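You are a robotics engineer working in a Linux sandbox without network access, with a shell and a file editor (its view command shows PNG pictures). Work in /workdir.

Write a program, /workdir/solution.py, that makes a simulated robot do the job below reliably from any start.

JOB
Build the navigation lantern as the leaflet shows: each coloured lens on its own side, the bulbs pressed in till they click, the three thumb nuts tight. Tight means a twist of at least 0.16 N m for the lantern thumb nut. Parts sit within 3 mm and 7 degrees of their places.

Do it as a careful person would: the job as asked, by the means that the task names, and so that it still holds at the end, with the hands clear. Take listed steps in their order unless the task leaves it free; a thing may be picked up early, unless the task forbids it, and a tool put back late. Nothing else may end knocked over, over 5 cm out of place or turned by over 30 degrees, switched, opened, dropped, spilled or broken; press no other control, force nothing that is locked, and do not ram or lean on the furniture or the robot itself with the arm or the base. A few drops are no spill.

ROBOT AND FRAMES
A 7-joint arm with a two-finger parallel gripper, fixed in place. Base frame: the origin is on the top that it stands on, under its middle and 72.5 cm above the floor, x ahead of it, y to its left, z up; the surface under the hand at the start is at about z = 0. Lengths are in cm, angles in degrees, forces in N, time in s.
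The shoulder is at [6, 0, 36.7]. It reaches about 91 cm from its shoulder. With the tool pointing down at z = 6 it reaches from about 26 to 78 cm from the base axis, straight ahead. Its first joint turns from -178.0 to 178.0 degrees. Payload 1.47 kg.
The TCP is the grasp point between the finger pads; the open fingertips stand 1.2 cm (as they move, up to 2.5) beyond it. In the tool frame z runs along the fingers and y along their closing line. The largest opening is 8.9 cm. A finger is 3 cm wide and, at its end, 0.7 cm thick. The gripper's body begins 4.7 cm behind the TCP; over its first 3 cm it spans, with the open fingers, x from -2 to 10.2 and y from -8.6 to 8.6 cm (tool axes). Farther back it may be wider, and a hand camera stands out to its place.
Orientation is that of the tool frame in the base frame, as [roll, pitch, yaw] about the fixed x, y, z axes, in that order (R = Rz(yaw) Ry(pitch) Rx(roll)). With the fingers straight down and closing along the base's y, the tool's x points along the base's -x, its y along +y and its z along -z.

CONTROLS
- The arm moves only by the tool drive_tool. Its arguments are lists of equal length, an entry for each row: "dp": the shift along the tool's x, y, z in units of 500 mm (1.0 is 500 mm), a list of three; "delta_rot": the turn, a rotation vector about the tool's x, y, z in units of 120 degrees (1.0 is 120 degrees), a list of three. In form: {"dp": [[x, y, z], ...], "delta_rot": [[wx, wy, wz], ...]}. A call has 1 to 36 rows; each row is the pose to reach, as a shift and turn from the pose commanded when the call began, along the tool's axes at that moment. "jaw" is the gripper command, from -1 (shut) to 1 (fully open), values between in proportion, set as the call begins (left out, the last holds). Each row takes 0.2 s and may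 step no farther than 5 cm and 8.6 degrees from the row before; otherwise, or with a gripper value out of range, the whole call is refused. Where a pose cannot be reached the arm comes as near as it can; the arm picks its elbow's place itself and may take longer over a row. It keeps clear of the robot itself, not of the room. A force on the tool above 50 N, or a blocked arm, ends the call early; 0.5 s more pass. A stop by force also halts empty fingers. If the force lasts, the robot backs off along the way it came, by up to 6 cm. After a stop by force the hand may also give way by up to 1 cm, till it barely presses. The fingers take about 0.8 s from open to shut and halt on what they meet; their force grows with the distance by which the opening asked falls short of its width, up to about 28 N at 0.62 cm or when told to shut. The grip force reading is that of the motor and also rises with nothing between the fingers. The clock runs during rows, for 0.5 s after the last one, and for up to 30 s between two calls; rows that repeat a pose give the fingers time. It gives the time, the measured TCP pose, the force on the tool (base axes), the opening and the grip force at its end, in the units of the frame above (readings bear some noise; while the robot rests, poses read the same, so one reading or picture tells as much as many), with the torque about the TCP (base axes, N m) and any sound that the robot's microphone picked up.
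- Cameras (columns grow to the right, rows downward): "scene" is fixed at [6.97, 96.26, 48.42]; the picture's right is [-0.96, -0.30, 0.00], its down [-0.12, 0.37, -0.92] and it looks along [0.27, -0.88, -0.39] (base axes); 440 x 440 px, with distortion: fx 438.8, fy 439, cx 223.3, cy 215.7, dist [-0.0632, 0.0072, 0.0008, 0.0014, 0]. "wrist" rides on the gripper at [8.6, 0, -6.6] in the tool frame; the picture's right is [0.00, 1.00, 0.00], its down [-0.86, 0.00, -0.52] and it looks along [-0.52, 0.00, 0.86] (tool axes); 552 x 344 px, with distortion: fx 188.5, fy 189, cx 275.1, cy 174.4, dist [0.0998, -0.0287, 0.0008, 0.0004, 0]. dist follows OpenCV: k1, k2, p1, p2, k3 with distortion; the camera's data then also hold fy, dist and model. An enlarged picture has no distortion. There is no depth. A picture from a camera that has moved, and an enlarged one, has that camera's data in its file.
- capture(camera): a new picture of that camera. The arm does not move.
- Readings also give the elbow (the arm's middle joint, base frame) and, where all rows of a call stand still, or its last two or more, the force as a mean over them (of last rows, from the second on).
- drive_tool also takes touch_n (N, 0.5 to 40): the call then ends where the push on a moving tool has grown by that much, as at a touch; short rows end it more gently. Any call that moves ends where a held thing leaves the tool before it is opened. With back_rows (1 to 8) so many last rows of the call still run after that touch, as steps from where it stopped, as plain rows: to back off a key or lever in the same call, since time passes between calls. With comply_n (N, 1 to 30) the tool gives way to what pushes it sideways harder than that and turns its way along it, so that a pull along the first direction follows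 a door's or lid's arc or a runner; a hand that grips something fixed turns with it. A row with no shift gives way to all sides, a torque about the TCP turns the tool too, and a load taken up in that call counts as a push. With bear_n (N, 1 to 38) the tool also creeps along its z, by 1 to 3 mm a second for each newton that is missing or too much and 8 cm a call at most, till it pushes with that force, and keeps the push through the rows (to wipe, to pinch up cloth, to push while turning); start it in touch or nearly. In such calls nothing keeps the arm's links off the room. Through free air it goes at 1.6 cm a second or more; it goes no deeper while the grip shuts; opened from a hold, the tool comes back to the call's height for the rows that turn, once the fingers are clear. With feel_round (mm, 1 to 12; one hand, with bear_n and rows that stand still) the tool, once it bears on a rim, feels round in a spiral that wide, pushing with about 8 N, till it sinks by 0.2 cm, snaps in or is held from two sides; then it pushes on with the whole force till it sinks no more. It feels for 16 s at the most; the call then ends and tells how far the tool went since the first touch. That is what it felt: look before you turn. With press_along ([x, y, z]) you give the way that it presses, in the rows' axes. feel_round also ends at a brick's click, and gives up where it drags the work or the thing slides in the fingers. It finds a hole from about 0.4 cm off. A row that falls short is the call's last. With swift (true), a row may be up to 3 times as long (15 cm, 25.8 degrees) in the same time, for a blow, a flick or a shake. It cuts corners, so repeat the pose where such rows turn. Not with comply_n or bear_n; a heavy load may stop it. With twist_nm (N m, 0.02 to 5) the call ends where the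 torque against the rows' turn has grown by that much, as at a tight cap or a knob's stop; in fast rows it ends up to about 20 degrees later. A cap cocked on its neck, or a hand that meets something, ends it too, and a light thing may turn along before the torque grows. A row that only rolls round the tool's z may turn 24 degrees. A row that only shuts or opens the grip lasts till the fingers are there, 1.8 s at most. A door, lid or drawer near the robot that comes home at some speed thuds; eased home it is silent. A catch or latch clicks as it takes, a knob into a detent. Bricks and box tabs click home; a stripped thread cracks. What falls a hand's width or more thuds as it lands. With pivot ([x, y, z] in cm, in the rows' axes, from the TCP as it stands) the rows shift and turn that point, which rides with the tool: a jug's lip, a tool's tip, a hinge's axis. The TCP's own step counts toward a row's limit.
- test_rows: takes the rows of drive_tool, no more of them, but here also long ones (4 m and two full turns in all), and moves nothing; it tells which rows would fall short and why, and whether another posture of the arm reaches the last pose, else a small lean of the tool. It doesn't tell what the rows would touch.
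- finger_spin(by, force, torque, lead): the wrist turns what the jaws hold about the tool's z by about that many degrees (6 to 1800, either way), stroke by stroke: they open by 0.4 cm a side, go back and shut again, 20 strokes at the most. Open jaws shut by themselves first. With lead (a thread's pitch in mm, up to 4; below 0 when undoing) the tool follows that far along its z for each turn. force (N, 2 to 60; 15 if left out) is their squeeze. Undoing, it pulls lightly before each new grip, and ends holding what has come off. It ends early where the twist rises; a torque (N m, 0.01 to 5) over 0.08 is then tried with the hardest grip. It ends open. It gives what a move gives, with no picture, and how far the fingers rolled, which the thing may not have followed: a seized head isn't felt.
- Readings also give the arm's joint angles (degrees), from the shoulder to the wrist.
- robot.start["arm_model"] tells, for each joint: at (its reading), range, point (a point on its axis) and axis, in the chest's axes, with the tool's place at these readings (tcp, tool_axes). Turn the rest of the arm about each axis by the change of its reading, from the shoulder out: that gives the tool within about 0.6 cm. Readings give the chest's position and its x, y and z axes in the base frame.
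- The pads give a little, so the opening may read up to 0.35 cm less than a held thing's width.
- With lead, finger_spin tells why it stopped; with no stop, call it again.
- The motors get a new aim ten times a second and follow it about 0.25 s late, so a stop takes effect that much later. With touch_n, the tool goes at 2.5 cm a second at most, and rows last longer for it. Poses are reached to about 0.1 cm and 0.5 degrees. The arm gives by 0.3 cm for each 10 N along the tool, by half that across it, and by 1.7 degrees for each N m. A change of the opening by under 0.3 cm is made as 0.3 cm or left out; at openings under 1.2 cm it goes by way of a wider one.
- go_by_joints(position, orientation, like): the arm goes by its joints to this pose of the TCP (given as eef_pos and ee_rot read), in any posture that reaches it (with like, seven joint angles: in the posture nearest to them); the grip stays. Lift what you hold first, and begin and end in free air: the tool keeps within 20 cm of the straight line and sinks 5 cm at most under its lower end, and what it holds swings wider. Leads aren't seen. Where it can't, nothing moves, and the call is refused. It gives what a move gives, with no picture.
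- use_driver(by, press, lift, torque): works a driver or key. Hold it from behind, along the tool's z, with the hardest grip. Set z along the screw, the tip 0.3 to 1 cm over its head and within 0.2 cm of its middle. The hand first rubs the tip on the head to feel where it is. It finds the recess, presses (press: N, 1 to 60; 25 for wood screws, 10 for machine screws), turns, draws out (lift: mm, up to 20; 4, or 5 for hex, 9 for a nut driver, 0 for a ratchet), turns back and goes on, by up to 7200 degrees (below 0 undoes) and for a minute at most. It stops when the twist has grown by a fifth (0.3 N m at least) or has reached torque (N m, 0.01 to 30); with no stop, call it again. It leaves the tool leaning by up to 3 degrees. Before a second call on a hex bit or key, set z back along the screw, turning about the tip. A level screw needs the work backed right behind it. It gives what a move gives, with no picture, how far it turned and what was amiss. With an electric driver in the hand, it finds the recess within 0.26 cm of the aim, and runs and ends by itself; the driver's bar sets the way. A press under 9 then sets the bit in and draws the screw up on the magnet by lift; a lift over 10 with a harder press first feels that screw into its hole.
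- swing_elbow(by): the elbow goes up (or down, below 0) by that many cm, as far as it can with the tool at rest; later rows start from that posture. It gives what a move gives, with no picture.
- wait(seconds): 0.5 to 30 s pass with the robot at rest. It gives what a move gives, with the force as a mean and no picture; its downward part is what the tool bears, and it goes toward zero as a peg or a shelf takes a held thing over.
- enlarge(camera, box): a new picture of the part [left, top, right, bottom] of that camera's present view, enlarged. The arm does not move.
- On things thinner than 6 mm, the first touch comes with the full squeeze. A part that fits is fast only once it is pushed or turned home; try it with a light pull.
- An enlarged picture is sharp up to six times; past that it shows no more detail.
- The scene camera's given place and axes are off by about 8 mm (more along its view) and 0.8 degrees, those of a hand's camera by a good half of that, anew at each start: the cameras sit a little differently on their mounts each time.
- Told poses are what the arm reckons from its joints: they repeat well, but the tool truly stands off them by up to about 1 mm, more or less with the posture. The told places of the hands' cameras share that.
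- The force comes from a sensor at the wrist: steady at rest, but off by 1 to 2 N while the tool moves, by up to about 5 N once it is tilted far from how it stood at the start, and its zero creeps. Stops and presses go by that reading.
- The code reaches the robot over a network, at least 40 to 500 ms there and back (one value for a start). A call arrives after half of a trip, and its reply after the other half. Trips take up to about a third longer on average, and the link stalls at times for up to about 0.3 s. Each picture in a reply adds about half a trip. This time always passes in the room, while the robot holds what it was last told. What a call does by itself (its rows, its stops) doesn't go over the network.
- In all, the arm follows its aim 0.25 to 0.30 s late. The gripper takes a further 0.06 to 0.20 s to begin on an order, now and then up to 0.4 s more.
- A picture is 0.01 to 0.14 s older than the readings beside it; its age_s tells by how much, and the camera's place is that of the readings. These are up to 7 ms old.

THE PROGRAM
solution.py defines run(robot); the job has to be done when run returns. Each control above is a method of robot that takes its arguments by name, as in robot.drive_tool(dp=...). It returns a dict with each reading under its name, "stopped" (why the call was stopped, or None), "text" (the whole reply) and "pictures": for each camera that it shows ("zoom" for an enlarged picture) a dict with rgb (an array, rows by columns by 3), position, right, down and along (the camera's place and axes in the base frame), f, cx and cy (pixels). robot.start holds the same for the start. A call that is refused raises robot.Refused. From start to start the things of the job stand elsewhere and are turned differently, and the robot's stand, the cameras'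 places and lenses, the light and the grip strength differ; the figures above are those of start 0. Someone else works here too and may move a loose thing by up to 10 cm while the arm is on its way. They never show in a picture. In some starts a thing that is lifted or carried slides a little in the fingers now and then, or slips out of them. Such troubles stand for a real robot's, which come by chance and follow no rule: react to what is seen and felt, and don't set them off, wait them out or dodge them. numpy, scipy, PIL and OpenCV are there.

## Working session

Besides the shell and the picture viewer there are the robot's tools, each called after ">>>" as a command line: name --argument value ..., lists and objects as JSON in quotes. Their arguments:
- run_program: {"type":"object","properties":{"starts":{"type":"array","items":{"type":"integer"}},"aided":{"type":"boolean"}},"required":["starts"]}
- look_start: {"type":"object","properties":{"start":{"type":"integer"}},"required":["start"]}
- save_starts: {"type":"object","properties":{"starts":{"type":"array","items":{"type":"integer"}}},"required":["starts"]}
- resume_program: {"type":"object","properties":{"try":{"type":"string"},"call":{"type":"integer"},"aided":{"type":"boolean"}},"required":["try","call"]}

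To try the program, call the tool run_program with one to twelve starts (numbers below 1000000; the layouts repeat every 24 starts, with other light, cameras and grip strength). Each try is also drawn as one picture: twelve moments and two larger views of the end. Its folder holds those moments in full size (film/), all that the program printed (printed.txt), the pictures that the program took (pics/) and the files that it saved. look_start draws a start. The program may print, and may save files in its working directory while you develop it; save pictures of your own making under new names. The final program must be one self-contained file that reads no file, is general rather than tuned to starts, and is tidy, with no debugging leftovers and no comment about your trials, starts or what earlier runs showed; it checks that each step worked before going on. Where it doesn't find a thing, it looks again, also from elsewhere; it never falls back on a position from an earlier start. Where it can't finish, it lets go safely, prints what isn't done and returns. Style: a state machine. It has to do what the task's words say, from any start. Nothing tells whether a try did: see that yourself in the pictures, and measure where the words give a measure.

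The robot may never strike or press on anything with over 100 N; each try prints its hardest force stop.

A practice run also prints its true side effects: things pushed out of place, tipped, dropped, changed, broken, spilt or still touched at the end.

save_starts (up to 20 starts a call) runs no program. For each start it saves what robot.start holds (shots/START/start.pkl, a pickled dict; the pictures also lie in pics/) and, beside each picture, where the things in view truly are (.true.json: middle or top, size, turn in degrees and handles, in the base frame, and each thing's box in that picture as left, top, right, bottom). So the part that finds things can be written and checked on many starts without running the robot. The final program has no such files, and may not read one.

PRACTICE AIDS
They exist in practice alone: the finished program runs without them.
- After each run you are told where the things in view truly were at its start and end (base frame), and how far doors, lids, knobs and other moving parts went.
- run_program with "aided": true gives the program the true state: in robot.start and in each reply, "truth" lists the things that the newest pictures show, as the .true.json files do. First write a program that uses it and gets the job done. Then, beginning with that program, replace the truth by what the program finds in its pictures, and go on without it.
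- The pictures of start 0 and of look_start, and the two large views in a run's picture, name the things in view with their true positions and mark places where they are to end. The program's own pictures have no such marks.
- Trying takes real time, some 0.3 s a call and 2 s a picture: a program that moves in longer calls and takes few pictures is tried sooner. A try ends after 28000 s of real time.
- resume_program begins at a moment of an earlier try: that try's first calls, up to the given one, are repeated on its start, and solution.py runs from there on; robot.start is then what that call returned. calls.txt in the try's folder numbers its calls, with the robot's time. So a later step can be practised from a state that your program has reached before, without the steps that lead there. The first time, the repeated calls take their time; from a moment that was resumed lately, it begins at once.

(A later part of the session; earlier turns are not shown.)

```bash
cd /workdir && cat dev/ov.py; cat src/f_fit.py; cat src/e_camera.py; grep -n "LEAFLET" -A6 src/c_shapes.py | head -40; ls runs/037_start85/pics | head
```

```text
"""ov.py RUN notes... : overlays; add r for raw"""
import sys; sys.path.insert(0,'/workdir/dev')
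from off import *
import json
BY={v.name:v for v in list(globals().values()) if isinstance(v,Shape)}
def trace(run):
    d=glob.glob(f'/workdir/runs/{run}*')[0] if not os.path.isdir(f'/workdir/runs/{run}') else f'/workdir/runs/{run}'
    return d,pickle.load(open(d+'/trace.pkl','rb')),sorted(glob.glob(d+'/pics/*_zoom.png'),key=lambda f:int(os.path.basename(f).split('_')[0]))
def note(tr,k):
    d,t,files=tr; label,name,pose,pics,corr=t[k][:5]; cam=Cam(); cam.correction=corr; out=[]
    for n,told,f,c,tool,op in pics:
        rgb=cv2.imread(files[n])[...,::-1].copy()
        p=Picture(dict(rgb=rgb,f=f,cx=c[0],cy=c[1],position=told[:3,3],right=told[:3,0],down=told[:3,1],along=told[:3,2]),cam,tool,op); p.rgb=rgb; out.append(p)
    return label,BY[name],pose,out
if __name__=='__main__':
    tr=trace(sys.argv[1]); ims=[]
    for a in sys.argv[2:]:
        label,shape,pose,pics=note(tr,int(a.rstrip('r')))
        for p in pics[:2]:
            im=draw(p,[(shape,pose)] if pose is not None and 'r' not in a else [],1)
            if pose is not None and 'r' not in a:
                for x,y in outline(shape.edges,pose,p).pixels: cv2.circle(im,(int(round(x*8)),int(round(y*8))),9,(255,0,255),-1,cv2.LINE_AA,3)
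            h,w=im.shape[:2]; im=im[:, max(0,(w-h)//2-20):(w+h)//2+20]
            im=cv2.resize(im,(round(im.shape[1]*330/h),330),interpolation=cv2.INTER_AREA); c=np.zeros((330,370,3),np.uint8); c[:,:min(370,im.shape[1])]=im[:,:370]
            cv2.putText(c,f'{a} {label}',(3,14),0,0.5,(255,255,0),1,cv2.LINE_AA); ims.append(c)
    cols=min(4,len(ims))
    while len(ims)%cols: ims.append(0*ims[0])
    cv2.imwrite('/workdir/pics/v.png',np.vstack([np.hstack(ims[i:i+cols]) for i in range(0,len(ims),cols)])[...,::-1])


# ---------------------------------------------------------------------------------------------------------- seeing

Outline = namedtuple('Outline', 'points pixels normals tints scale facing')
OVEREXPOSED = 5.55


def outline(edges, pose, picture, obstacles=None):
    """The edges that the picture should show: own points, pixels, outward normals, tints, pixels per cm.

    With them comes the number of edges that face the camera, whether they show or not.
    """
    points, face, side = apply(pose, edges[:, :3]), edges[:, 3:6] @ pose[:3, :3].T, edges[:, 6:9] @ pose[:3, :3].T
    view, marking = unit(picture.eye - points), edges[:, 12] > 0
    facing, siding = (face * view).sum(1), (side * view).sum(1)
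    turned = np.flatnonzero(np.where(marking, facing > 0.25, facing * siding < 0))
    keep = turned[picture.shows(points[turned])]
    if obstacles and len(keep):
        keep = keep[~obstacles.hides(points[keep], picture.eye)]
    points, face, side = points[keep], face[keep], side[keep]
    pixels, depth = picture.project(points)
    normals = unit(picture.project(points + 0.01 * unit(np.cross(face, side)))[0] - pixels)[:, ::-1] * [1, -1]
    outward = picture.project(points + 0.01 * (side + face * ~marking[keep, None]))[0] - pixels
    normals *= np.sign((normals * outward).sum(1))[:, None]
    return Outline(edges[keep, :3], pixels, normals, edges[keep, 9:12], picture.f / depth, len(turned))


def contrast(steps, tints):
    """How much the tint drops in steps of colour (edges x samples x 3); for the tint ANY, how large they are."""
    return np.where(tints.any(1)[:, None], np.einsum('nkc,nc->nk', steps, tints), norm(steps, axis=2) * 0.6)


def crossings(picture, seen, reach):
    """Colour steps across each edge, within the reach: their offsets in pixels, and strengths from 0 to 1."""
    stride = np.maximum(reach * seen.scale / 16, 0.7)[:, None]
    offsets = np.arange(-19, 20) * stride
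    pixels = seen.pixels[:, None] + offsets[..., None] * seen.normals[:, None]
    along = seen.normals[:, None, ::-1] * [1.5, -1.5]
    colours = sum(picture.sample(pixels + k * along) for k in (-1, 0, 1)) / 3
    steps = contrast(-6 * gaussian_filter1d(colours, 1.5, axis=1, order=1, mode='nearest'), seen.tints)
    before, at, after = steps[:, :-2], steps[:, 1:-1], steps[:, 2:]
    peak = (at > before) & (at >= after) & (at > 0)
    fine = np.where(peak, (before - after) / np.minimum(2 * (before - 2 * at + after), -1e-9), 0)
    return offsets[:, 1:-1] + fine * stride, peak * at ** 2 / (at ** 2 + 0.15 ** 2)


def support(shape, pose, pictures, obstacles=None):
    """The share of the shape's edges that the pictures bear out."""
    shares, needed = [], 1 if shape.grips else len(shape.edges) / 2
    for picture in pictures:
        seen = outline(shape.edges, pose, picture, obstacles)
        needed = max(needed, seen.facing * (0.25 if obstacles else 0.8))
        if len(seen.points):
            offsets, strengths = crossings(picture, seen, 0.0)
            width = np.maximum(0.06 * seen.scale, 1.2)[:, None]
            shares += list((strengths * np.exp(-0.5 * (offsets / width) ** 2)).max(1))
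    return float(np.sum(shares) / max(len(shares), needed))


def fit(shape, pose, pictures, slack, reach=0.4, frame=None, obstacles=None, camera_slack=(0,) * 6):
    """The pose that lays the shape's edges best on those in the pictures.

    The slack tells how far the pose may be off, along and about the axes of the frame (by default the room's axes
    at the shape's middle). With a camera slack, the camera's correction is fitted as well.
    """
    frame = rigid(apply(pose, shape.middle)) if frame is None else frame
    camera, slack = pictures[0].camera, np.concatenate([slack, camera_slack])
    free, own, correction = np.flatnonzero(slack), inv(frame) @ pose, camera.correction

    def poses(change):
        return frame @ rigid(change[:3], change[3:6]) @ own, correction @ rigid(change[6:9], change[9:])

    def shifts(change):
        at, corrected = poses(change)
        return np.concatenate([((picture.project(apply(at, seen.points), picture.told @ corrected)[0] - seen.pixels)
                                * seen.normals).sum(1) for picture, seen in views])

    change = np.zeros(12)
    for width in np.geomspace(reach, 0.04, 2 + max(0, round(2 * math.log(reach / 0.04)))):
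        views = [(picture, outline(shape.edges, pose, picture, obstacles)) for picture in pictures]
        views = [(picture, seen) for picture, seen in views if len(seen.points)]
        if not views:
            break
        offsets, strengths = map(np.concatenate, zip(*[crossings(*view, 2.5 * width) for view in views]))
        scale = np.concatenate([seen.scale for _, seen in views])
        slope = np.stack([shifts(change + 0.01 * np.eye(12)[i]) * 100 for i in free], 1)
        spread_px, step = np.maximum(width * scale, 1.0)[:, None], np.zeros(len(free))
        for _ in range(4):
            belief = strengths * np.exp(-0.5 * ((offsets - (slope @ step)[:, None]) / spread_px) ** 2)
            belief /= belief.sum(1, keepdims=True) + 0.1
            weight = 1 / (np.maximum(0.05 * scale, 1.0) ** 2 + spread_px[:, 0] ** 2)
            step = np.linalg.solve(
                slope.T @ (slope * (weight * belief.sum(1))[:, None]) + np.diag(slack[free] ** -2.0),
                slope.T @ (weight * (belief * offsets).sum(1)) - change[free] / slack[free] ** 2)
        change[free] += step
        pose, camera.correction = poses(change)
    return pose


def scan(shape, poses, picture, grain, span):
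    """Slides each pose over a level grid, span to either side; gives (score, pose) at the best place of each."""
    ticks = np.arange(-round(span / grain), round(span / grain) + 1) * grain
    grid = np.stack([*np.meshgrid(ticks, ticks), np.zeros((len(ticks),) * 2)], -1).reshape(-1, 3)
    found, blurred = [], None
    for pose in poses:
        seen = outline(shape.edges, pose, picture)
        if len(seen.points) < max(10, 0.4 * seen.facing):
            continue
        some = np.linspace(0, len(seen.points) - 1, min(len(seen.points), 90)).astype(int)
        width = max(0.75 * grain * seen.scale.mean(), 1.0)
        blurred = cv2.GaussianBlur(picture.log, None, 0.5 * width) if blurred is None else blurred
        pixels = picture.project(apply(pose, seen.points[some])[:, None] + grid)[0]
        across = width * seen.normals[some, None]
        steps = contrast(picture.sample(pixels - across, blurred) - picture.sample(pixels + across, blurred),
                         seen.tints[some])
        scores = (steps / (abs(steps) + 0.3)).mean(0)
        found.append((scores.max(), rigid(grid[scores.argmax()]) @ pose))
    return sorted(found, key=lambda item: -item[0])


def patches(shape, picture, known, height=None):
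    """Where the picture shows patches of the shape's paint and size beside the known things: (weight, spot)."""
    paint, cell = shape.paint, min(shape.paint.size / 5, 0.5)
    colours = cv2.GaussianBlur(picture.log, None, 0.7)
    green = colours[..., 1:2]
    ratios = -np.diff(colours) - np.float32(picture.camera.cast) * (green < OVEREXPOSED)
    painted = cv2.inRange(np.dstack([ratios, green]), paint.low, paint.high)
    for cloud in [STAND] + [thing.cloud for thing in known]:
        pixels, depth = picture.project(cloud[::3])
        if depth.min() > 1:
            cv2.fillConvexPoly(painted, cv2.convexHull(pixels.round().astype(np.int32)), 0)
    corners = np.clip(picture.on_level(picture.size * CORNERS[:4, 1:], 0.0), *WORKSPACE)
    xs, ys = [np.arange(low, high + cell, cell) for low, high in zip(corners.min(0)[:2], corners.max(0))]
    spots = np.stack(np.broadcast_arrays(xs, ys[:, None], height or paint.height), -1)
    seen = cv2.remap(painted, picture.project(spots)[0].astype(np.float32), None, cv2.INTER_LINEAR) / np.float32(255)
    size = paint.size / cell
    heap = cv2.GaussianBlur(seen, None, 0.6 * size, borderType=cv2.BORDER_CONSTANT)
    heap -= 0.7 * cv2.GaussianBlur(seen, None, 1.5 * size, borderType=cv2.BORDER_CONSTANT)
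    tops = (heap == cv2.dilate(heap, np.ones((int(size) * 2 + 1,) * 2))) & (heap > paint.least)
    return [patch for patch, shown in zip(zip(heap[tops], spots[tops]), picture.shows(spots[tops])) if shown]


def locate(shape, spot, pictures, obstacles, span=None):
    """The likeliest pose of the shape near the spot, whichever way it lies, and the support for it.

    A part lies on the floor of the obstacles; without them, at the spot's height.
    """
    grain, scenery = max(0.2, shape.radius / 22), not shape.grips
    step = math.degrees(1.6 * grain / shape.radius)
    tried = []
    for rest in shape.rests:
        level = obstacles.floor(spot) if obstacles else spot[2] - np.ptp(apply(rest, shape.cloud)[:, 2]) / 2
        foot = spot * [1, 1, 0] + (0 if scenery else level) * UP
        angles = [0] if shape.round and abs(rest[2, 2]) > 0.99 else np.arange(0, 360, step)
        poses, limit = [shape.lying(spin(angle) @ rest, foot) for angle in angles], len(tried) + 4
        for _, pose in scan(shape, poses, pictures[0], grain, span or 0.6 + 0.4 * shape.radius):
            if len(tried) < limit and all(unlikeness(shape, pose, other) > 4 * grain for other in tried[limit - 4:]):
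                tried.append(pose)
    slack = (2, 2, 0.05, 0, 0, 5) if scenery else (1, 1, 1, 15, 15, 15) if len(pictures) > 1 else (1, 1, 0.4, 6, 6, 10)
    poses = [fit(shape, pose, pictures, slack, 2.5 * grain) for pose in tried]
    return max([(support(shape, pose, pictures), pose) for pose in poses], key=lambda item: item[0], default=(0, None))


def unlikeness(shape, a, b):
    """How far the shape's farthest point lies from where it would be in the other pose."""
    ends = np.outer([shape.cloud[:, 2].min(), shape.cloud[:, 2].max()], UP) if shape.round else shape.cloud[::23]
    return min(norm(apply(a @ turn, ends) - apply(b, ends), axis=1).max() for turn in shape.alike)


# --------------------------------------------------------------------------------------------------------- camera

class Camera:
    """The wrist camera: its told place on the tool, the correction that calibration finds, and its colour cast."""

    def __init__(self, robot, arm):
        self.robot, self.arm = robot, arm
        first = robot.start['pictures']['wrist']
        self.f, self.centre = first['f'], np.array([first['cx'], first['cy']])
        self.size = np.array(first['rgb'].shape[1::-1])
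        self.mounts = [inv(arm.pose) @ told_pose(first)]
        self.mount, self.correction, self.cast = self.mounts[0], np.eye(4), (0, 0)

    def shoot(self, point, radius):
        """An enlarged picture of what lies within the radius of the point.

        The camera's told place is steadier than the tool's, so the arm takes its bearings from each picture.
        """
        x, y, depth = apply(inv(self.arm.pose @ self.mount @ self.correction), point)
        depth = max(depth, 3.0)
        middle = np.clip(self.centre + self.f * np.array([x, y]) / depth, 30, self.size - 30)
        half = max(self.f * radius / depth * (1 + (x * x + y * y) / depth ** 2), 30)
        box = np.concatenate([np.maximum(middle - half, 0), np.minimum(middle + half, self.size)])
        shot = self.robot.enlarge(camera='wrist', box=[int(v) for v in box])['pictures']['zoom']
        if self.arm.pose is not self.arm.aim:
            self.mounts.append(inv(self.arm.pose) @ told_pose(shot))
            mean = np.mean(self.mounts, 0)
            self.mount = rigid(mean[:3, 3], turn_of(mean))
        self.arm.pose = self.arm.aim = told_pose(shot) @ inv(self.mount)
        return Picture(shot, self, self.arm.pose, self.arm.opening)


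def told_pose(shot):
    return rigid(shot['position'], turn_of(np.column_stack([shot['right'], shot['down'], shot['along']])))


class Picture:
    """An enlarged picture, as the logarithm of its colours."""

    def __init__(self, shot, camera, tool, opening):
        self.log = np.log(shot['rgb'].astype(np.float32) + 12)
        self.f, self.centre = shot['f'], np.array([shot['cx'], shot['cy']])
        self.size = np.array(self.log.shape[1::-1])
        self.told, self.camera, self.tool, self.opening = told_pose(shot), camera, tool, opening
        self.number = DEBUG.number()  # DEBUG

    @property
    def pose(self):
        return self.told @ self.camera.correction

    @property
    def eye(self):
        return self.pose[:3, 3]

    def project(self, points, pose=None):
        """The pixels and depths of the points."""
        seen = apply(inv(self.pose if pose is None else pose), points)
        depth = np.maximum(seen[..., 2], 1.0)
        return self.centre + self.f * seen[..., :2] / depth[..., None], depth

    def sample(self, pixels, image=None):
        return cv2.remap(self.log if image is None else image, pixels.astype(np.float32), None, cv2.INTER_LINEAR,
                         borderMode=cv2.BORDER_REPLICATE)

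    def on_level(self, pixels, height):
        """The points at that height which the pixels show."""
        rays = np.insert((pixels - self.centre) / self.f, 2, 1, axis=-1) @ self.pose[:3, :3].T
        return self.eye + rays * (height - self.eye[2]) / np.minimum(rays[..., 2:], -0.01)

    def shows(self, points, border=4):
        """Which of the points are in the picture and not behind a finger."""
        pixels, depth = self.project(points)
        inside = ((pixels > border) & (pixels < self.size - border)).all(-1) & (depth > 1)
        low, high, _ = hand_boxes(self.opening + 0.15 if self.opening > 1 else 0, self.opening + 0.3)
        eye = apply(inv(self.tool), self.eye)
        rays = apply(inv(self.tool), points)[..., None, :] - eye + 1e-9
        a, b = (low[:12] - eye) / rays, (high[:12] - eye) / rays
        enter, leave = np.minimum(a, b).max(-1), np.maximum(a, b).min(-1)
        return inside & ~((enter < leave) & (enter < 1) & (leave > 0)).any(-1)
215:LEAFLET = leaflet()
216-LENS_BOARD = board('lens board', (3.0, 9.0), [], [])
217-PARTS_BOARD = board(
218-    'parts board', (3.85, 9.85),
219-    [tube(0.81, 1.17, 1.3, CUP_TOP, at=at) for at in CUPS] +
220-    [block((x + s * 0.3, x + s * 0.68), (y - 1.2, y + 1.2), (1.3, 2.2)) for x, y in HOLDERS for s in (-1, 1)],
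221-    [ring_face(0.81, 1.17, CUP_TOP, WHITE, at=at) for at in CUPS])
000_scene.json
000_scene.png
000_wrist.json
000_wrist.png
003_zoom.json
003_zoom.png
006_zoom.json
006_zoom.png
009_zoom.json
009_zoom.png
```

```bash
cd /workdir && python -c "
import cv2,numpy as np,glob
fs=sorted(glob.glob('runs/037_start85/pics/*_zoom.png'))[:3]
ims=[cv2.resize(cv2.imread(f),(640,400)) for f in fs]+[cv2.resize(cv2.imread('runs/037_start85/pics/000_scene.png'),(640,400))]
cv2.imwrite('pics/v.png',np.vstack([np.hstack(ims[:2]),np.hstack(ims[2:])]))
"; sed -n 1,110p src/c_shapes.py
```

```text
# --------------------------------------------------------------------------------------------------------- shapes

# A tint weighs the logarithms of red, green and blue so that it is higher on a thing than beside it. Its steps
# depend neither on the exposure nor on the colour cast.
WHITE, DARK, RED, GREEN = (0, 0, 1), (-0.3, -0.4, -0.3), (0.6, -0.6, 0), (-0.6, 0.6, 0)
BRASS, YELLOW, BLUE, WOOD = (0.3, 0.4, -1), (0, 1, -1), (-1, 0, 1), (1, 0, -1)
LIGHT, ANY = (0.5, 0.5, 0), (0, 0, 0)

BOARD_TOP, CUP_TOP, PLATE_TOP, FLOOR_TOP, SOCKET_TOP = 0.9, 1.7, 1.2, 3.4, 4.6
DECK_SEAT, DECK_TOP, TOP_SEAT, NUT_SEAT, ROD_TOP = 7.9, 8.4, 12.9, 13.4, 15.0
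ROD_RADIUS, SOCKET_RADIUS, SCREEN_RADIUS, THREAD_PITCH = 5.4, 2.8, 2.76, 0.1
RODS = (0.0, 112.5, -112.5)
PORT, STERN, STARBOARD = 56.25, 180.0, -56.25
HOLDERS = [(-11.0, y) for y in (-7.5, 0.5, 8.5)]
CUPS = [(-5.0, y) for y in (-8.5, -2.5, 3.5, 9.5)]


def spread(a, b, spacing):
    return np.linspace(a, b, max(2, math.ceil(abs(b - a) / spacing) + 1))


def block(xs, ys, zs, spacing=0.4):
    """Points on the faces of a box."""
    grid = np.stack(np.meshgrid(*[spread(*span, spacing) for span in (xs, ys, zs)], indexing='ij'), -1)
    outside = np.ones(grid.shape[:3], bool)
    outside[1:-1, 1:-1, 1:-1] = False
    return grid[outside]


def tube(inner, outer, low, high, half=180.0, at=(0, 0), spacing=0.4):
    """Points on the faces of a tube, or of its sector within half degrees of the x axis."""
    rings = [polar(r, spread(-half, half, math.degrees(spacing / max(r, 0.2))), z)
             for r in spread(inner, outer, spacing) for z in spread(low, high, spacing)
             if r in (inner, outer) or z in (low, high)]
    return np.concatenate(rings) + [at[0], at[1], 0]


def edge(points, face, side, tint, marking):
    """Rows that describe an edge: point, the normals of the two faces that meet there, tint, and a flag.

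    A marking shows whenever its first face is in view; any other edge shows only as part of the outline.
    """
    return np.hstack([points, *[np.broadcast_to(v, points.shape) for v in (face, side, tint)],
                      np.full((len(points), 1), float(marking))])


def around(radius, half=180.0):
    count = int(np.clip(radius * half / 8, 24, 60))
    return (np.arange(count) + 0.5) / count * 2 * half - half


def rim(radius, z, tint, face=1, side=1, marking=False, half=180.0, at=(0, 0)):
    """A round edge between a flat face (1 up, -1 down) and a curved one (1 outward, -1 inward)."""
    angles = around(radius, half)
    return edge(polar(radius, angles, z) + [at[0], at[1], 0], face * UP, side * polar(1, angles), tint, marking)


def flank(radius, heights, tint, half=180.0, at=(0, 0)):
    """The lines along a cylinder, two of which are its outline from any side."""
    angles = np.arange(-half + 5, half, 10)
    return np.concatenate([edge(polar(radius, angles, z) + [at[0], at[1], 0], polar(1, angles - 5),
                                polar(1, angles + 5), tint, False) for z in heights])


def band(radius, z, side, tint):
    """The border of a stripe round a cylinder."""
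    angles = around(radius)
    return edge(polar(radius, angles, z), polar(1, angles), side * UP, tint, True)


def straight(a, b, face, side, tint, marking=False, count=12):
    return edge(np.linspace(a, b, count + 2)[1:-1], face, side, tint, marking)


def rectangle(xs, ys, z, tint, face=1, marking=False, counts=(12, 12)):
    """The four edges of a level face."""
    return np.concatenate(
        [straight((xs[0], y, z), (xs[1], y, z), face * UP, (0, s, 0), tint, marking, counts[0])
         for y, s in zip(ys, (-1, 1))] +
        [straight((x, ys[0], z), (x, ys[1], z), face * UP, (s, 0, 0), tint, marking, counts[1])
         for x, s in zip(xs, (-1, 1))])


def ring_face(inner, outer, z, tint, face=1, half=180.0, at=(0, 0)):
    return np.concatenate([rim(outer, z, tint, face, 1, True, half, at), rim(inner, z, tint, face, -1, True, half, at)])


def brick(xs, ys, zs, tint):
    """The twelve edges of a box."""
    return np.concatenate([rectangle(xs, ys, z, tint, face, counts=(12, 3)) for z, face in zip(zs, (-1, 1))] +
                          [straight((x, y, zs[0]), (x, y, zs[1]), (s, 0, 0), (0, t, 0), tint)
                           for x, s in zip(xs, (-1, 1)) for y, t in zip(ys, (-1, 1))])


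# A paint bounds the logarithms of red over green, green over blue, and green. Its patch has a size, a height over
# the table, and a least weight.
Paint = namedtuple('Paint', 'low high size height least', defaults=(0.06,))
# A grip: a point between the pads, their closing line, the width there, how far the tips should pass the point,
# a cost that ranks it, by how much the width may shrink as a part taken askew turns in the fingers, and how far
# from the pads' middle the point may be.
Grip = namedtuple('Grip', 'point closing width depth cost play aside', defaults=(0.0, 0.0, 1.05))
SHALLOW = -0.05  # the depth of a grip for which the tips feel their way down to what the part lies on


class Shape:
    """A kind of thing. Its own z is up, and zero at its foot.

    It has points on its surface, edges and a paint to find it by, the ways it may lie (rests), the ways to grip it,
```

View /workdir/pics/v.png

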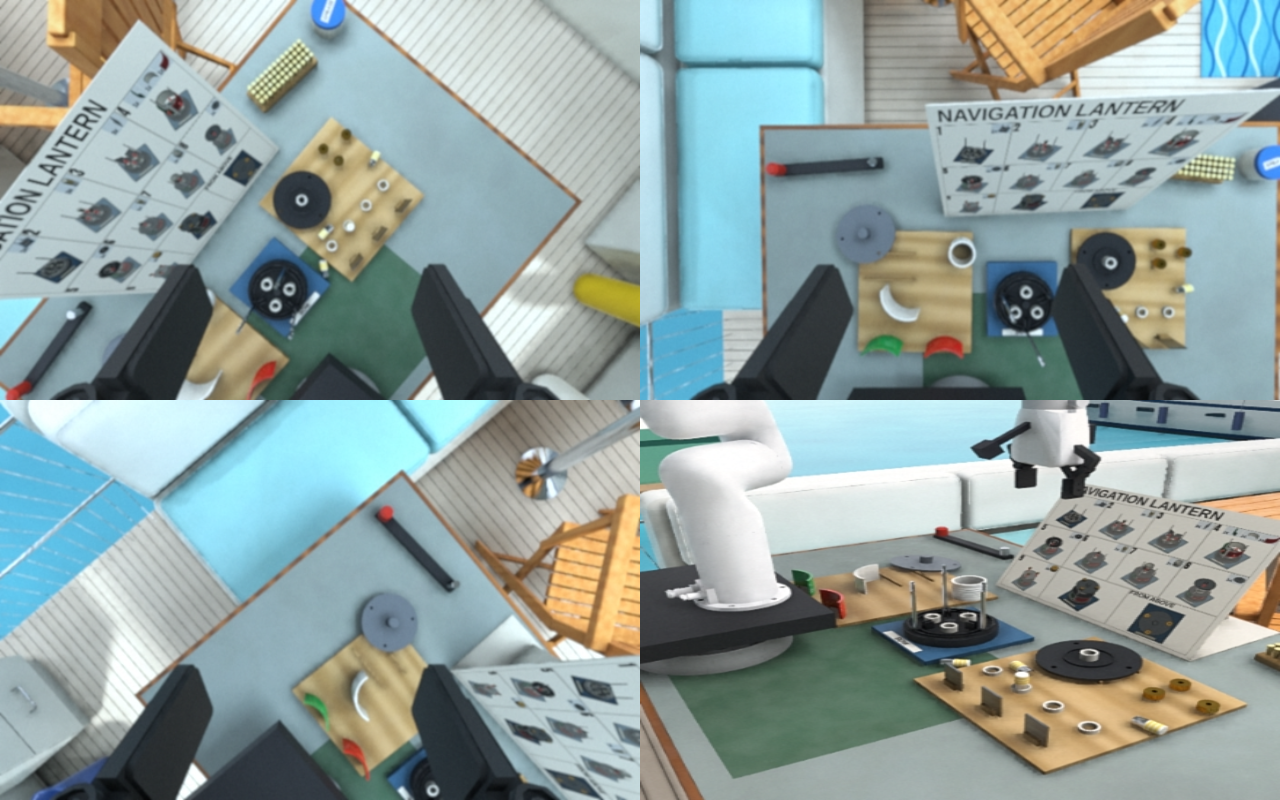

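```bash
cd /workdir && sed -n 110,263p src/c_shapes.py; python -c "
import cv2,numpy as np,glob
fs=sorted(glob.glob('runs/037_start85/pics/*_zoom.png'))[:3]
im=cv2.resize(cv2.imread(fs[1]),(640,400))[...,::-1].astype(float)
L=np.log(im+12)
for n,(x,y) in dict(paper=(360,135),paper2=(430,170),table=(250,190),table2=(200,200)).items():
    c=np.median(L[y-4:y+4,x-8:x+8].reshape(-1,3),0); print(n,np.exp(c)-12,-np.diff(c),c[1])
"
```

```text
    It has points on its surface, edges and a paint to find it by, the ways it may lie (rests), the ways to grip it,
    and the turns that leave it alike. A round shape is alike in any turn about its z; a slab is a flat top.
    """

    def __init__(self, name, solids, edges, paint, rests=(), grips=(), alike=(), round_=False, slab=None):
        self.name, self.paint, self.grips, self.round, self.slab = name, paint, list(grips), round_, slab
        self.cloud, self.edges = np.concatenate(solids), np.concatenate(edges)
        self.middle = (self.cloud.min(0) + self.cloud.max(0)) / 2
        self.radius = norm(self.cloud - self.middle, axis=1).max()
        self.rests = [np.eye(4)] + list(rests)
        self.alike = [shift(*self.middle) @ turn @ shift(*-self.middle) for turn in [np.eye(4), *alike]]

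    def lying(self, turn, spot):
        """The pose in which it is so turned and touches the level of the spot, its middle right over the spot."""
        foot = 0.0 if self.slab else apply(turn, self.cloud)[:, 2].min()
        return shift(*(spot - apply(turn, self.middle) * [1, 1, 0] - foot * UP)) @ turn

    def standard(self, pose):
        """Of the poses that look like this one the most upright, made quite upright if it nearly is."""
        pose = max((pose @ turn for turn in self.alike), key=lambda other: other[2, 2])
        axis, middle = pose[:3, 2], apply(pose, self.middle)
        tilt = angle_between(axis, UP)
        if tilt < math.degrees(0.12 / self.radius):
            turn = spin(bearing(pose[:3, 0]))
        elif self.round:
            turn = spin(bearing(axis)) @ pitch(tilt)
        else:
            return pose
        return shift(*middle) @ turn @ shift(*-self.middle)


def across(z, width, depth, cost=0.0):
    """Grips across the z axis from all sides."""
    return [Grip(z * UP, polar(1, angle), width, depth, cost) for angle in range(0, 180, 15)]


def sector_lens(name, half, tint, paint, markings=()):
    """A curved lens. Its ribbed outside and its ends mirror the room, so only the other edges keep their tint."""
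    edges = list(markings) + [flank(5.6, spread(0.5, 4.0, 0.5), ANY, half)]
    edges += [rim(r, z, colour, face, side, half=half - 1) for r, side, colour in ((5.2, -1, tint), (5.6, 1, ANY))
              for z, face in ((0, -1), (4.5, 1))]
    for end in (-half, half):
        outward, along = polar(1, end), polar(1, end + math.copysign(90, end))
        edges += [straight(polar(5.2, end, z), polar(5.6, end, z), face * UP, along, colour, marking, count)
                  for z, face in ((0, -1), (4.5, 1)) for colour, marking, count in ((tint, False, 3), (ANY, True, 6))]
        edges += [straight(polar(r, end), polar(r, end, 4.5), side * outward, along, ANY)
                  for r, side in ((5.2, -1), (5.6, 1))]
        edges.append(straight(polar(5.6, end), polar(5.6, end, 4.5), along + 0.3 * outward, outward, ANY, True))
    grips = [Grip(polar(5.28, angle, 3.9), polar(1, angle), 0.64, 0.9, abs(angle) / 25, aside=0)
             for angle in range(-45, 46, 5) if abs(angle) < half - 12]
    corner = polar(5.6, half, 3.2)
    if 2 * corner[1] < FULL_OPENING - 0.5:
        grips.append(Grip(corner * [1, 0, 1], polar(1, 90), 2 * corner[1], 1.0, 3.0))
    return Shape(name, [tube(5.2, 5.6, 0, 4.5, half)], edges, paint, [pitch(90), pitch(-90)], grips, [roll(180)])


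def disc(name, tint, solids, edges, paint, grips):
    holes = [rim(0.36, 0.5, ANY, 1, -1, True, at=polar(ROD_RADIUS, angle)) for angle in RODS]
    return Shape(name, [tube(0, 6.6, 0, 0.5)] + solids, [rim(6.6, 0.5, tint), rim(6.6, 0, tint, -1)] + holes + edges,
                 paint, grips=grips)


def board(name, rails, solids, edges):
    border = block((-14, 14), (-13, 13), (BOARD_TOP, BOARD_TOP))
    return Shape(name, [border[(abs(border[:, :2]) > [13.9, 12.9]).any(1)]] + solids +
                 [block((x - 0.2, x + 0.2), (-0.2, 11.8), (1.2, 1.6)) for x in rails],
                 [rectangle((-14, 14), (-13, 13), z, WOOD, face, counts=(24, 24))
                  for z, face in ((BOARD_TOP, 1), (0.1, -1))] + edges,
                 Paint((0.1, 0.24, 4.8), (0.26, 0.45, 5.5), 16, 1), slab=(14, 13, BOARD_TOP))


def lantern_base():
    sockets = [polar(SOCKET_RADIUS, angle) for angle in (PORT, STERN, STARBOARD)]
    rods = [polar(ROD_RADIUS, angle) for angle in RODS]
    border = block((-8.5, 8.5), (-8, 8), (PLATE_TOP, PLATE_TOP))
    solids = [border[(abs(border[:, :2]) > [8.4, 7.9]).any(1)], tube(0, 6.5, 3.0, FLOOR_TOP, spacing=0.5),
              tube(6.4, 6.5, 1.6, 3.0), tube(4.85, 5.95, 3.9, 4.0), tube(0, 0.8, 4.1, 4.2)]
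    solids += [tube(0.8, 1.13, 3.8, SOCKET_TOP, at=at) for at in sockets]
    solids += [tube(0.3, 0.3, 4.0, ROD_TOP, at=at, spacing=0.3) for at in rods]
    solids += [apply(spin(angle), block((2.85, 4.25), (-0.5, 0.5), (4.2, 5.0))) for angle in RODS]
    rings = [ring_face(0.775, 1.125, SOCKET_TOP, WHITE, at=at) for at in sockets]
    plate = [rectangle((7.0, 8.35), (-4.55, 4.55), PLATE_TOP, (0.6, 0, 0), marking=True, counts=(4, 16)),
             rectangle((-8.5, 8.5), (-8, 8), PLATE_TOP + 0.05, BLUE, counts=(24, 24)),
             rectangle((-8.5, 8.5), (-8, 8), 0.25, BLUE, -1, counts=(24, 24))]
    blue = Paint((-0.55, -0.36, 4.2), (-0.26, -0.16, 5.1), 13, 1.2)
    slab = (8.5, 8, PLATE_TOP)
    return (Shape('lantern base', solids, rings + plate, blue, slab=slab),
            Shape('sockets', solids, rings, WHITE_PAINT), Shape('plate', solids, plate, blue, slab=slab))


def leaflet():
    """A sloping sheet, known by its border and its dark pictures."""
    pictures = [(y, x) for x in (21.3, 12.8, 4.3) for y in (15.2, 5.1, -5.0, -15.0)][:9] + [(2.6, 5.0)]
    edges = np.concatenate([rectangle((0, 29.7), (-21, 21), 0, ANY, marking=True),
                            rectangle((1.2, 7.8), (-15.8, -9.4), 0, DARK, marking=True)] +
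                           [rim(2.3, 0, DARK, marking=True, at=(x, y))[::2] for y, x in pictures])
    slope = shift(z=0.4) @ pitch(-60)
    edges[:, :9] = np.hstack([apply(slope, edges[:, :3]), apply(pitch(-60), edges[:, 3:6]),
                              apply(pitch(-60), edges[:, 6:9])])
    return Shape('leaflet', [apply(slope, block((-0.4, 29.7), (-21, 21), (0, 0), 0.7))], [edges],
                 Paint((-0.04, -0.01, 4.9), (0.05, 0.09, 5.45), 16, 12))


WHITE_PAINT = Paint((-0.035, -0.04, 5.33), (0.07, 0.12, 6), 3, 4, 0.035)
BASE, SOCKETS, PLATE = lantern_base()
LEAFLET = leaflet()
LENS_BOARD = board('lens board', (3.0, 9.0), [], [])
PARTS_BOARD = board(
    'parts board', (3.85, 9.85),
    [tube(0.81, 1.17, 1.3, CUP_TOP, at=at) for at in CUPS] +
    [block((x + s * 0.3, x + s * 0.68), (y - 1.2, y + 1.2), (1.3, 2.2)) for x, y in HOLDERS for s in (-1, 1)],
    [ring_face(0.81, 1.17, CUP_TOP, WHITE, at=at) for at in CUPS])
CUP_RINGS = Shape('cups', [PARTS_BOARD.cloud], [PARTS_BOARD.edges[PARTS_BOARD.edges[:, 12] > 0]], WHITE_PAINT)
BRUSH = Shape(
    'brush', [block((-8.3, 8.3), (-3.1, 3.1), (0, 2), 0.6), block((-7.7, 7.7), (-2.5, 2.5), (2, 4.6), 0.6)],
    [rim(0.47, 4.4, LIGHT, marking=True, at=(1.19 * i, 1.25 * (j - 1.5)))[(i + j) % 4::4]
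     for i in range(-6, 7) for j in range(4)], Paint((-0.08, 0.12, 4.9), (0.08, 1.5, 6), 7, 4.4))
BULB = Shape(
    'bulb', [tube(0, 0.7, 0, 1.6), tube(0, 0.8, 1.6, 3.6)],
    [band(0.81, z + s * 0.15, s, YELLOW) for z in (2.05, 2.6, 3.15) for s in (-1, 1)] +
    [flank(0.81, (2.0, 2.1, 2.55, 2.65, 3.1, 3.2), ANY), flank(0.8, (1.75, 2.33, 2.88, 3.42), WHITE),
     flank(0.7, (0.25, 0.6, 0.95, 1.3), ANY), band(0.8, 1.6, -1, ANY), rim(0.78, 3.56, WHITE), rim(0.68, 0.02, ANY, -1)],
    Paint((-0.08, 0.2, 5.1), (0.085, 2, 6), 1, 2), [pitch(a) for a in (90, 70, 110, 180)],
    across(2.6, 1.6, 0.6) + [Grip(1.8 * UP, UP, 3.6, 0.55, 1.0)], round_=True)
SCREEN = Shape(
    'light screen', [block((-1.85, 1.85), (-0.15, 0.15), (0, 4.3))],
    [rectangle((-1.85, 1.85), (-0.15, 0.15), 4.3, BLUE, marking=True, counts=(12, 4)),
     brick((-1.85, 1.85), (-0.15, 0.15), (0, 4.3), ANY)],
    Paint((-0.12, -0.12, 4.2), (0.22, 0.32, 4.9), 2, 2.5), [roll(a) for a in (90, 65, 30)],
    [Grip(z * UP, polar(1, 90), 0.3, 0.7) for z in (3.5, 0.8)] +
    [Grip(z * UP, polar(1, 0), 3.7, 0.7, 1.5) for z in (3.2, 1.1)] +
    [Grip(2.15 * UP, closing, width, SHALLOW, 3.0) for closing, width in ((polar(1, 0), 3.7), (UP, 4.3))],
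    [spin(180), roll(180), pitch(180)])
RED_LENS = sector_lens('red port lens', 47.25, RED, Paint((0.7, -0.2, 3), (3, 0.7, 5), 3, 3.3))
GREEN_LENS = sector_lens('green starboard lens', 47.25, GREEN, Paint((-3, 0.35, 3.8), (-0.48, 2, 6), 3, 3.3))
WHITE_LENS = sector_lens('white stern lens', 58.5, ANY, WHITE_PAINT,
                         [ring_face(5.2, 5.6, z, WHITE, face, 57.5) for z, face in ((0, -1), (4.5, 1))])
DECK = disc('middle deck', DARK, [tube(2.9, 3.15, 0.8, 0.9), tube(0.8, 1.13, 0.9, 1.9)],
            [ring_face(0.775, 1.125, 1.9, WHITE)], Paint((-0.12, -0.15, 3.5), (0.05, 0.03, 4.55), 7, 2),
            across(1.3, 2.2, 0.6))
ROUND_LENS = Shape(
    'round anchor lens', [tube(2.38, 2.8, 0, 4.5)],
    [ring_face(2.38, 2.8, 4.5, WHITE), ring_face(2.38, 2.8, 0, WHITE, -1), rim(2.8, 0, ANY, -1),
     flank(2.8, spread(0.9, 3.6, 0.3), ANY)], WHITE_PAINT, [pitch(90), pitch(13)], across(3.4, 5.6, 1.0),
    [roll(180)], round_=True)
TOP = disc('lantern top', ANY, [tube(0, 1.2, 0.9, 2.5)], [rim(1.17, 2.47, ANY), flank(1.2, (1.0, 1.5, 2.0), ANY)],
           Paint((-0.13, -0.16, 4.5), (0.01, -0.025, 5.2), 7, 2), across(1.6, 2.4, 0.7))
COLLAR = Shape('collar', [tube(0.33, 0.73, 0, 0.4)], [ring_face(0.42, 0.72, 0, ANY, -1)], None)
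NUT = Shape(
    'thumb nut', [COLLAR.cloud, tube(0.33, 1.2, 0.4, 1.5)],
    [rim(1.16, 1.5, BRASS), rim(1.16, 0.4, BRASS, -1), flank(1.18, spread(0.55, 1.35, 0.2), BRASS),
     rim(0.32, 1.5, ANY, 1, -1, True), COLLAR.edges],
    Paint((0.08, 0.55, 3.5), (0.6, 2, 5.1), 1.3, 1.8), [pitch(a) for a in (90, 25, 50, 135, 180)],
    across(0.95, 2.35, 0.55) + across(1.25, 2.35, 0.4, 1.0) + [Grip(0.75 * UP, UP, 1.5, 0.6, 1.5)], round_=True)
paper [177. 195. 199.] [-0.09097178 -0.01913934] 5.332718793265369
paper2 [181. 199. 202.] [-0.08916794 -0.01411788] 5.351858133476067
table [134. 160. 168.] [-0.16388786 -0.04546237] 5.147494476813453
table2 [136.         163.49928775 171.        ] [-0.17042271 -0.04185117] 5.1676349844808325
```

```bash
cd /workdir && ls shots | tr '\n' ' '; echo; ls shots/3 shots/3/pics; grep -h " cast " runs/03[5-7]*/log.txt | cut -c1-60 | awk '{$1="";print}' | tr '\n' ';'; ls dev
```

```text
0 1 10 11 12 13 14 15 16 17 18 19 2 20 21 22 23 3 4 5 6 7 8 9 
shots/3:
pics
start.pkl

shots/3/pics:
000_scene.json
000_scene.png
000_scene.true.json
000_wrist.json
000_wrist.png
000_wrist.true.json
 cast [2.92 0.29]; cast [3.95 1.43]; cast [1.13 1.67]; cast [0.11 0.38]; cast [-2.62 -2.11]; cast [0.89 0.35]; cast [-0.25 -1.75]; cast [0.82 1.85]; cast [-4 -3.18]; cast [3.11 1.79]; cast [-1.44 -0.13]; cast [-0.37 0.41]; cast [1.56 1.71]; cast [0.66 1.78]; cast [-4.87 -3.1]; cast [2.12 2.24]; cast [-1.95 -2.86]; cast [1.71 -0.68]; cast [0.73 2.19]; cast [1.1 2.04]; cast [3.13 2.44]; cast [1.81 3.56]; cast [5.21 3.73];ba0.py
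ba1.py
cal.py
cal0.pkl
cal1.pkl
cal11.pkl
cal17.pkl
cal2.pkl
cal2.py
cal3.pkl
cal3.py
cal4.pkl
cal4.py
cal5.py
cal6.pkl
cal8.pkl
chain.py
col.py
collect.py
debug.py
e1.py
e1x.py
e2.py
e3.py
e30.py
e40.py
e41.py
e42.py
e43.py
e44.py
e45.py
e46.py
e47.py
e48.py
e49.py
e50.py
e51.py
e52.py
e53.py
e54.py
e55.py
e56.py
e57.py
ed.py
exp.py
exp2.py
geo1.py
grid.py
ih.py
ih2.pkl
ih2.py
ih3.py
ih4.pkl
ih4.py
ih5.pkl
ih5.py
kin0.py
ld.py
lf.py
lg.sh
map1.py
map2.py
map3.py
map4.py
mk.sh
mo.py
mot.py
obs.pkl
off.py
ov.py
parts0.pkl
parts1.pkl
parts11.pkl
parts17.pkl
parts2.pkl
parts3.pkl
parts4.pkl
parts6.pkl
parts8.pkl
pb0.pkl
pb1.pkl
pb11.pkl
pb17.pkl
pb2.pkl
pb3.pkl
pb4.pkl
pb6.pkl
pb8.pkl
pk.py
pl.py
pl2.py
rp.py
rs.py
sc1.py
sc2.py
sc3.pkl
sc3.py
scenery0.pkl
scenery1.pkl
scenery11.pkl
scenery17.pkl
scenery2.pkl
scenery3.pkl
scenery4.pkl
scenery6.pkl
scenery8.pkl
sheet.py
sm.sh
solution_027.py
sv.py
sv2.py
t1.py
t10.py
t11.py
t12.py
t13.py
t14.py
t15.py
t16.py
t17.py
t18.py
t19.py
t2.py
t20.py
t21.py
t22.py
t23.py
t24.py
t25.py
t26.py
t27.py
t28.py
t3.py
t30.py
t31.py
t32.py
t33.py
t34.py
t4.py
t4b.py
t5.py
t6.py
t7.py
t8.py
t9.py
tw.py
vis0.py
```

```bash
cd /workdir && cut -c1-170 runs/037_start82/log.txt | sed -n '/== /,$p' | tail -75 | head -60
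```

```text
369/718 SETBACK the bulb is not where it was
369/718 checkpoint 13
369/718 == RECOVER 2
372/720 == CHOOSE 2
372/720 checkpoint 14
375/724 swing True True 65 off 0 [-24 -14 0 162 4 22 -13]
377/727 swing True True 30 off 0 [-8 10 0 132 -20 53 -39]
377/729 #66 inspect bulb (41.84 -13.79 1.56|h133.2 t88.3) 0.79 [0.79 0.78]
377/741 == PICK 2
387/750 swing True True 92 off 9 [-30 2 -2 154 68 27 54]
388/751 #67 last look bulb (41.82 -13.81 1.63|h-148.4 t88.3) 0.16 [-0.03 -0.02 0]
388/751 SETBACK the bulb is not where it was
388/751 checkpoint 15
388/751 == RECOVER 2
391/754 == CHOOSE 2
391/754 checkpoint 16
394/759 swing True True 80 off 0 [-24 -14 0 162 4 22 -13]
396/762 swing True True 30 off 0 [-8 9 0 132 -20 53 -39]
396/766 #68 inspect bulb (41.82 -13.79 1.55|h-65.7 t88.5) 0.79 [0.79 0.79]
396/774 == PICK 2
406/783 swing True True 90 off 2 [-38 -5 -1 155 70 39 49]
408/785 #69 last look bulb (41.82 -13.78 1.63|h-148.2 t88.5) 0.00 [0 0 0]
408/785 SETBACK the bulb is not where it was
408/785 checkpoint 17
408/785 == RECOVER 2
410/787 == CHOOSE 2
410/787 checkpoint 18
414/791 swing True True 64 off 0 [-24 -14 0 162 4 22 -13]
415/793 swing True True 30 off 0 [-8 9 0 132 -20 53 -39]
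415/795 #70 inspect bulb (41.85 -13.76 1.61|h-82.9 t88.3) 0.79 [0.79 0.78]
415/799 == PICK 2
425/808 swing True True 92 off 9 [-30 2 -2 154 68 27 54]
426/810 #71 last look bulb (41.79 -13.80 1.63|h-148.3 t88.3) 0.19 [-0.06 -0.04 0]
426/810 SETBACK the bulb is not where it was
426/810 checkpoint 19
426/810 == RECOVER 2
428/812 == CHOOSE 2
428/812 checkpoint 20
432/817 swing True True 81 off 0 [-24 -14 0 162 4 22 -13]
434/819 swing True True 30 off 0 [-8 9 0 132 -20 53 -39]
434/821 #72 inspect bulb (41.85 -13.81 1.52|h145.3 t88.4) 0.81 [0.81 0.8]
434/825 == PICK 2
443/832 swing True True 92 off 9 [-30 2 -2 154 69 27 54]
444/834 #73 last look bulb (41.81 -13.80 1.63|h-148.6 t88.4) 0.13 [-0.04 0.02 0]
444/834 SETBACK the bulb is not where it was
444/834 checkpoint 21
444/834 == RECOVER 2
447/836 == CHOOSE 2
447/836 checkpoint 22
451/839 swing True True 80 off 2 [-24 -14 0 162 4 22 -13]
453/842 swing True True 30 off 0 [-8 9 0 132 -20 53 -39]
453/845 #74 inspect bulb (41.82 -13.79 1.54|h133.6 t88.7) 0.80 [0.8 0.79]
453/858 == PICK 2
462/867 swing True True 90 off 3 [-38 -5 -1 155 70 39 48]
464/869 #75 last look bulb (41.82 -13.79 1.64|h-148.2 t88.7) 0.00 [0 0 0]
464/869 SETBACK the bulb is not where it was
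464/869 checkpoint 23
464/869 == RECOVER 2
466/871 == CHOOSE 2
466/871 checkpoint 24
```

```bash
cd /workdir && python dev/ov.py 037_start82 66 67 67r 69r 68 && cat src/l_build.py | sed -n 1,200p
```

```text
# -------------------------------------------------------------------------------------------------- state machine

class State(Enum):
    """Each state is handled by the builder's method of the same name, which gives the next state."""
    SURVEY = 'survey'
    CHOOSE = 'choose'
    PICK = 'pick'
    CARRY = 'carry'
    SEAT = 'seat'
    PARK = 'park'
    CHECK = 'check'
    PRESS = 'press'
    RUN_DOWN = 'run_down'
    TIGHTEN = 'tighten'
    RECOVER = 'recover'
    DONE = 'done'


# Where to try next when a part does not go in. It is least certain along x, which is the camera's direction.
NUDGES = [np.eye(4)] + [rigid((sign * x, sign * y, 0), (0, 0, sign * turn)) for x, y, turn in (
    (0.1, 0, 0), (0.2, 0, 0), (0, 0.1, 0), (0, 0, 1), (0.32, 0, 0), (0, 0.2, 0), (0, 0, 2)) for sign in (1, -1)]
# How far a seated part's middle, and its farthest point, may seem to be off. A nut is only set on its rod at first.
TOLERANCES = {NUT: (0.8, 0.8), RED_LENS: (0.25, 0.42), GREEN_LENS: (0.25, 0.42), WHITE_LENS: (0.25, 0.42)}
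# How far a part that was felt into its seat is trusted to sit there; a screen hardly shows in the dark lantern.
TRUST = {SCREEN: 0.25, DECK: 0, NUT: 0}
TIGHTENING_TORQUE = 0.24
MOST_SETBACKS, MOST_STATES = 16, 160


class Builder:
    def __init__(self, robot):
        self.arm = Arm(robot)
        self.mover = Mover(self.arm, Camera(robot, self.arm), [])
        self.scout, self.hand = Scout(self.mover), Hand(self.mover)
        self.planner = Planner(self.mover, self.scout)
        self.seated, self.last_seen, self.tight = [], [], []
        self.thing = self.move = self.goals = self.goal = None
        self.surveyed = False
        self.counts = Counter()

    def run(self):
        state = State.SURVEY
        state = DEBUG.resume(self) or state  # DEBUG
        try:
            while state is not State.DONE:
                DEBUG.say('==', state.name, len(self.seated))  # DEBUG
                DEBUG.watch()  # DEBUG
                if self.count('states') > MOST_STATES:
                    raise Stuck('a step makes no headway')
                try:
                    state = getattr(self, state.value)()
                except (Setback, self.arm.robot.Refused) as setback:
                    DEBUG.say('SETBACK', setback); DEBUG.checkpoint(self, 'setback')  # DEBUG
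                    self.counts['misfits'] += state in (State.SEAT, State.CHECK)
                    if self.count('setbacks') > MOST_SETBACKS:
                        raise Stuck(setback) from None
                    state = State.RECOVER
            print('The lantern is built and its three nuts are tight.')
        except Stuck as reason:
            left = [step.shape.name for step in STEPS[len(self.seated):]] + ['tightening the nuts']
            print(f'Giving up: {reason}. Not done: {", ".join(left)}.')
        self.leave()

    def count(self, event):
        """Counts an event within the present step."""
        self.counts[event] += 1
        return self.counts[event]

    @property
    def step(self):
        return STEPS[len(self.seated)]

    def seats(self):
        return seat_goals(self.step, self.scout.all(self.step.carrier)[0])

    def loose(self, shape):
        return [thing for thing in self.scout.all(shape) if thing not in self.seated]

    def survey(self):
        self.scout.survey()
        self.surveyed = True
        return State.CHOOSE

    def choose(self):
        """Finds a part for the next step, and a way to pick it up."""
        DEBUG.checkpoint(self, 'choose')  # DEBUG
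        if len(self.seated) == len(STEPS) and DEBUG.EARLY: return State.DONE  # DEBUG
        if len(self.seated) == len(STEPS):
            return State.RUN_DOWN
        shape = self.step.shape
        if not self.loose(shape):
            self.scout.hunt(shape, self.last_seen[-1:])
        parts = sorted(self.loose(shape), key=lambda thing: (thing is not self.thing, thing.tilt > 20,
                                                             awkwardness(thing.middle)))
        for self.thing in parts:
            if not self.scout.inspect(self.thing):
                self.last_seen.append(self.thing.middle)
                raise Setback(f'the {shape.name} has gone from its place')
            self.goals = self.seats()
            self.goal = min(self.goals.poses, key=lambda pose: unlikeness(shape, pose, self.thing.pose))
            if self.verdict(self.thing.pose) is not State.CHOOSE:
                return State.CHECK
            self.move = self.planner.plan(self.thing, self.goals)
            if self.move:
                return State.PICK
        for self.thing in parts:
            self.move = self.planner.shifting(self.thing, self.goals)
            if self.move:
                return State.PICK
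        if self.count('deadlocks') % 2 == 0:
            self.mover.things[:] = [thing for thing in self.mover.things if thing not in parts]
        raise Setback(f'no way to grasp the {shape.name}')

    def pick(self):
        if self.count('picks') > 12:
            raise Stuck(f'the {self.thing.shape.name} was picked up many times in vain')
        self.counts['tries'] = self.counts['slides'] = 0
        self.arm.clicked = False
        with self.planner.trying(self.thing.pose @ self.move.grasp):
            self.hand.pick(self.thing, self.move)
        return State.CARRY

    def carry(self):
        """Takes the held part over its seat if the grasp allows, else over a place to set it down."""
        if self.knows_grasp():
            self.count('doubts')
            self.hand.measure()
            self.counts['doubts'] = 0
        self.take_over(self.places())
        return State.SEAT if self.goals.carrier else State.PARK

    def places(self):
        """Where the held part may go, best first."""
        if self.knows_grasp():
            if self.counts['tries'] < len(NUDGES):
                yield self.seats()
            if self.counts['tries'] < 2 * len(NUDGES):
                yield self.planner.standing(self.thing)
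        if self.move.goal[2, 3] < FLOOR_TOP - 0.3 and self.thing.shape is not SCREEN:
            yield ranked([self.move.goal])
        yield self.planner.lying(self.thing)
        yield self.any_place()

    def any_place(self):
        return self.planner.parking(self.thing, headings(self.arm.pose @ self.mover.held.pose))

    def take_over(self, choices):
        """Takes the held part over the best goal of the first choice that has one in reach."""
        held, least = self.mover.held, -0.13 if self.counts['picks'] < 2 else -0.25
        for self.goals in choices:
            self.goal = self.planner.placing(inv(held.pose), held.grip, self.goals, self.mover.obstacles(), least)[1]
            if self.goal is not None:
                with self.planner.trying(self.goal @ inv(held.pose)):
                    return self.mover.travel(shift(z=self.goals.rise) @ self.goal @ inv(held.pose))
        raise Setback(f'no place for the {self.thing.shape.name}')

    def knows_grasp(self):
        return not self.move.grip.play and self.counts['doubts'] < 2

    def has_slid(self):
        """Whether the part has slid in the fingers, so that its way must be planned anew."""
        return self.knows_grasp() and self.hand.measure() and self.count('slides') < 4

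    def sight(self):
        """The shift of the seat as it is seen from here."""
        carrier = self.goals.carrier
        shape = CUP_RINGS if carrier.shape is PARTS_BOARD else SOCKETS if len(self.seated) < 9 else carrier.shape
        picture = self.mover.camera.shoot(apply(carrier.pose, shape.edges[:, :3].mean(0)), 5 if shape is SOCKETS else 11)
        obstacles = Obstacles([thing for thing in self.mover.things if thing is not carrier])
        pose = fit(shape, carrier.pose, [picture], (0.15, 0.15, 0.01, 0, 0, 0.3), 0.2, obstacles=obstacles)
        score = support(shape, pose, [picture], obstacles)
        DEBUG.note('sight', shape, pose, [picture], score, (pose - carrier.pose)[:3, 3], turn_of(pose @ inv(carrier.pose)))  # DEBUG
        if score < 0.35 and len(self.seated) < 3 and self.thing.middle[2] > DECK_SEAT + 2:
            self.counts['misfits'] += 3
            raise Setback('the sockets are not where they were')
        return np.eye(4) if shape is BASE or score < 0.45 else pose @ inv(carrier.pose)

    def seat(self):
        """Lines the held part up with its seat by sight, and feels it in."""
        shape, entry, home, hand = self.thing.shape, self.goals.entry, self.goals.home, self.hand
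        for height in (entry + 0.7, entry + 0.4):
            if self.has_slid():
                return State.CARRY
            seat = self.sight() @ self.goal
            frame = rigid(seat[:3, 3]) @ spin(bearing(self.arm.aim[:3, 1]) + 90)
            goal = frame @ NUDGES[self.counts['tries'] % len(NUDGES)] @ inv(frame) @ seat
            if hand.lower(goal, height, 4) > height + 0.25:
                self.planner.shunned.append(self.arm.aim)
                self.counts['tries'] += len(NUDGES) // 2 + 1
                raise Setback(f'the {shape.name} met something over its seat')
        if shape is BULB:
            height = hand.lower(goal, -0.2, 15)
        else:
            height = hand.lower(goal, max(entry - 0.8, -0.15), 3)
            if height < entry - 0.2:
                height = hand.lower(goal, -0.15, 3 if shape in (NUT, SCREEN) else 7)
        if height > home:
            hand.withdraw(entry + 0.7 - height)
```

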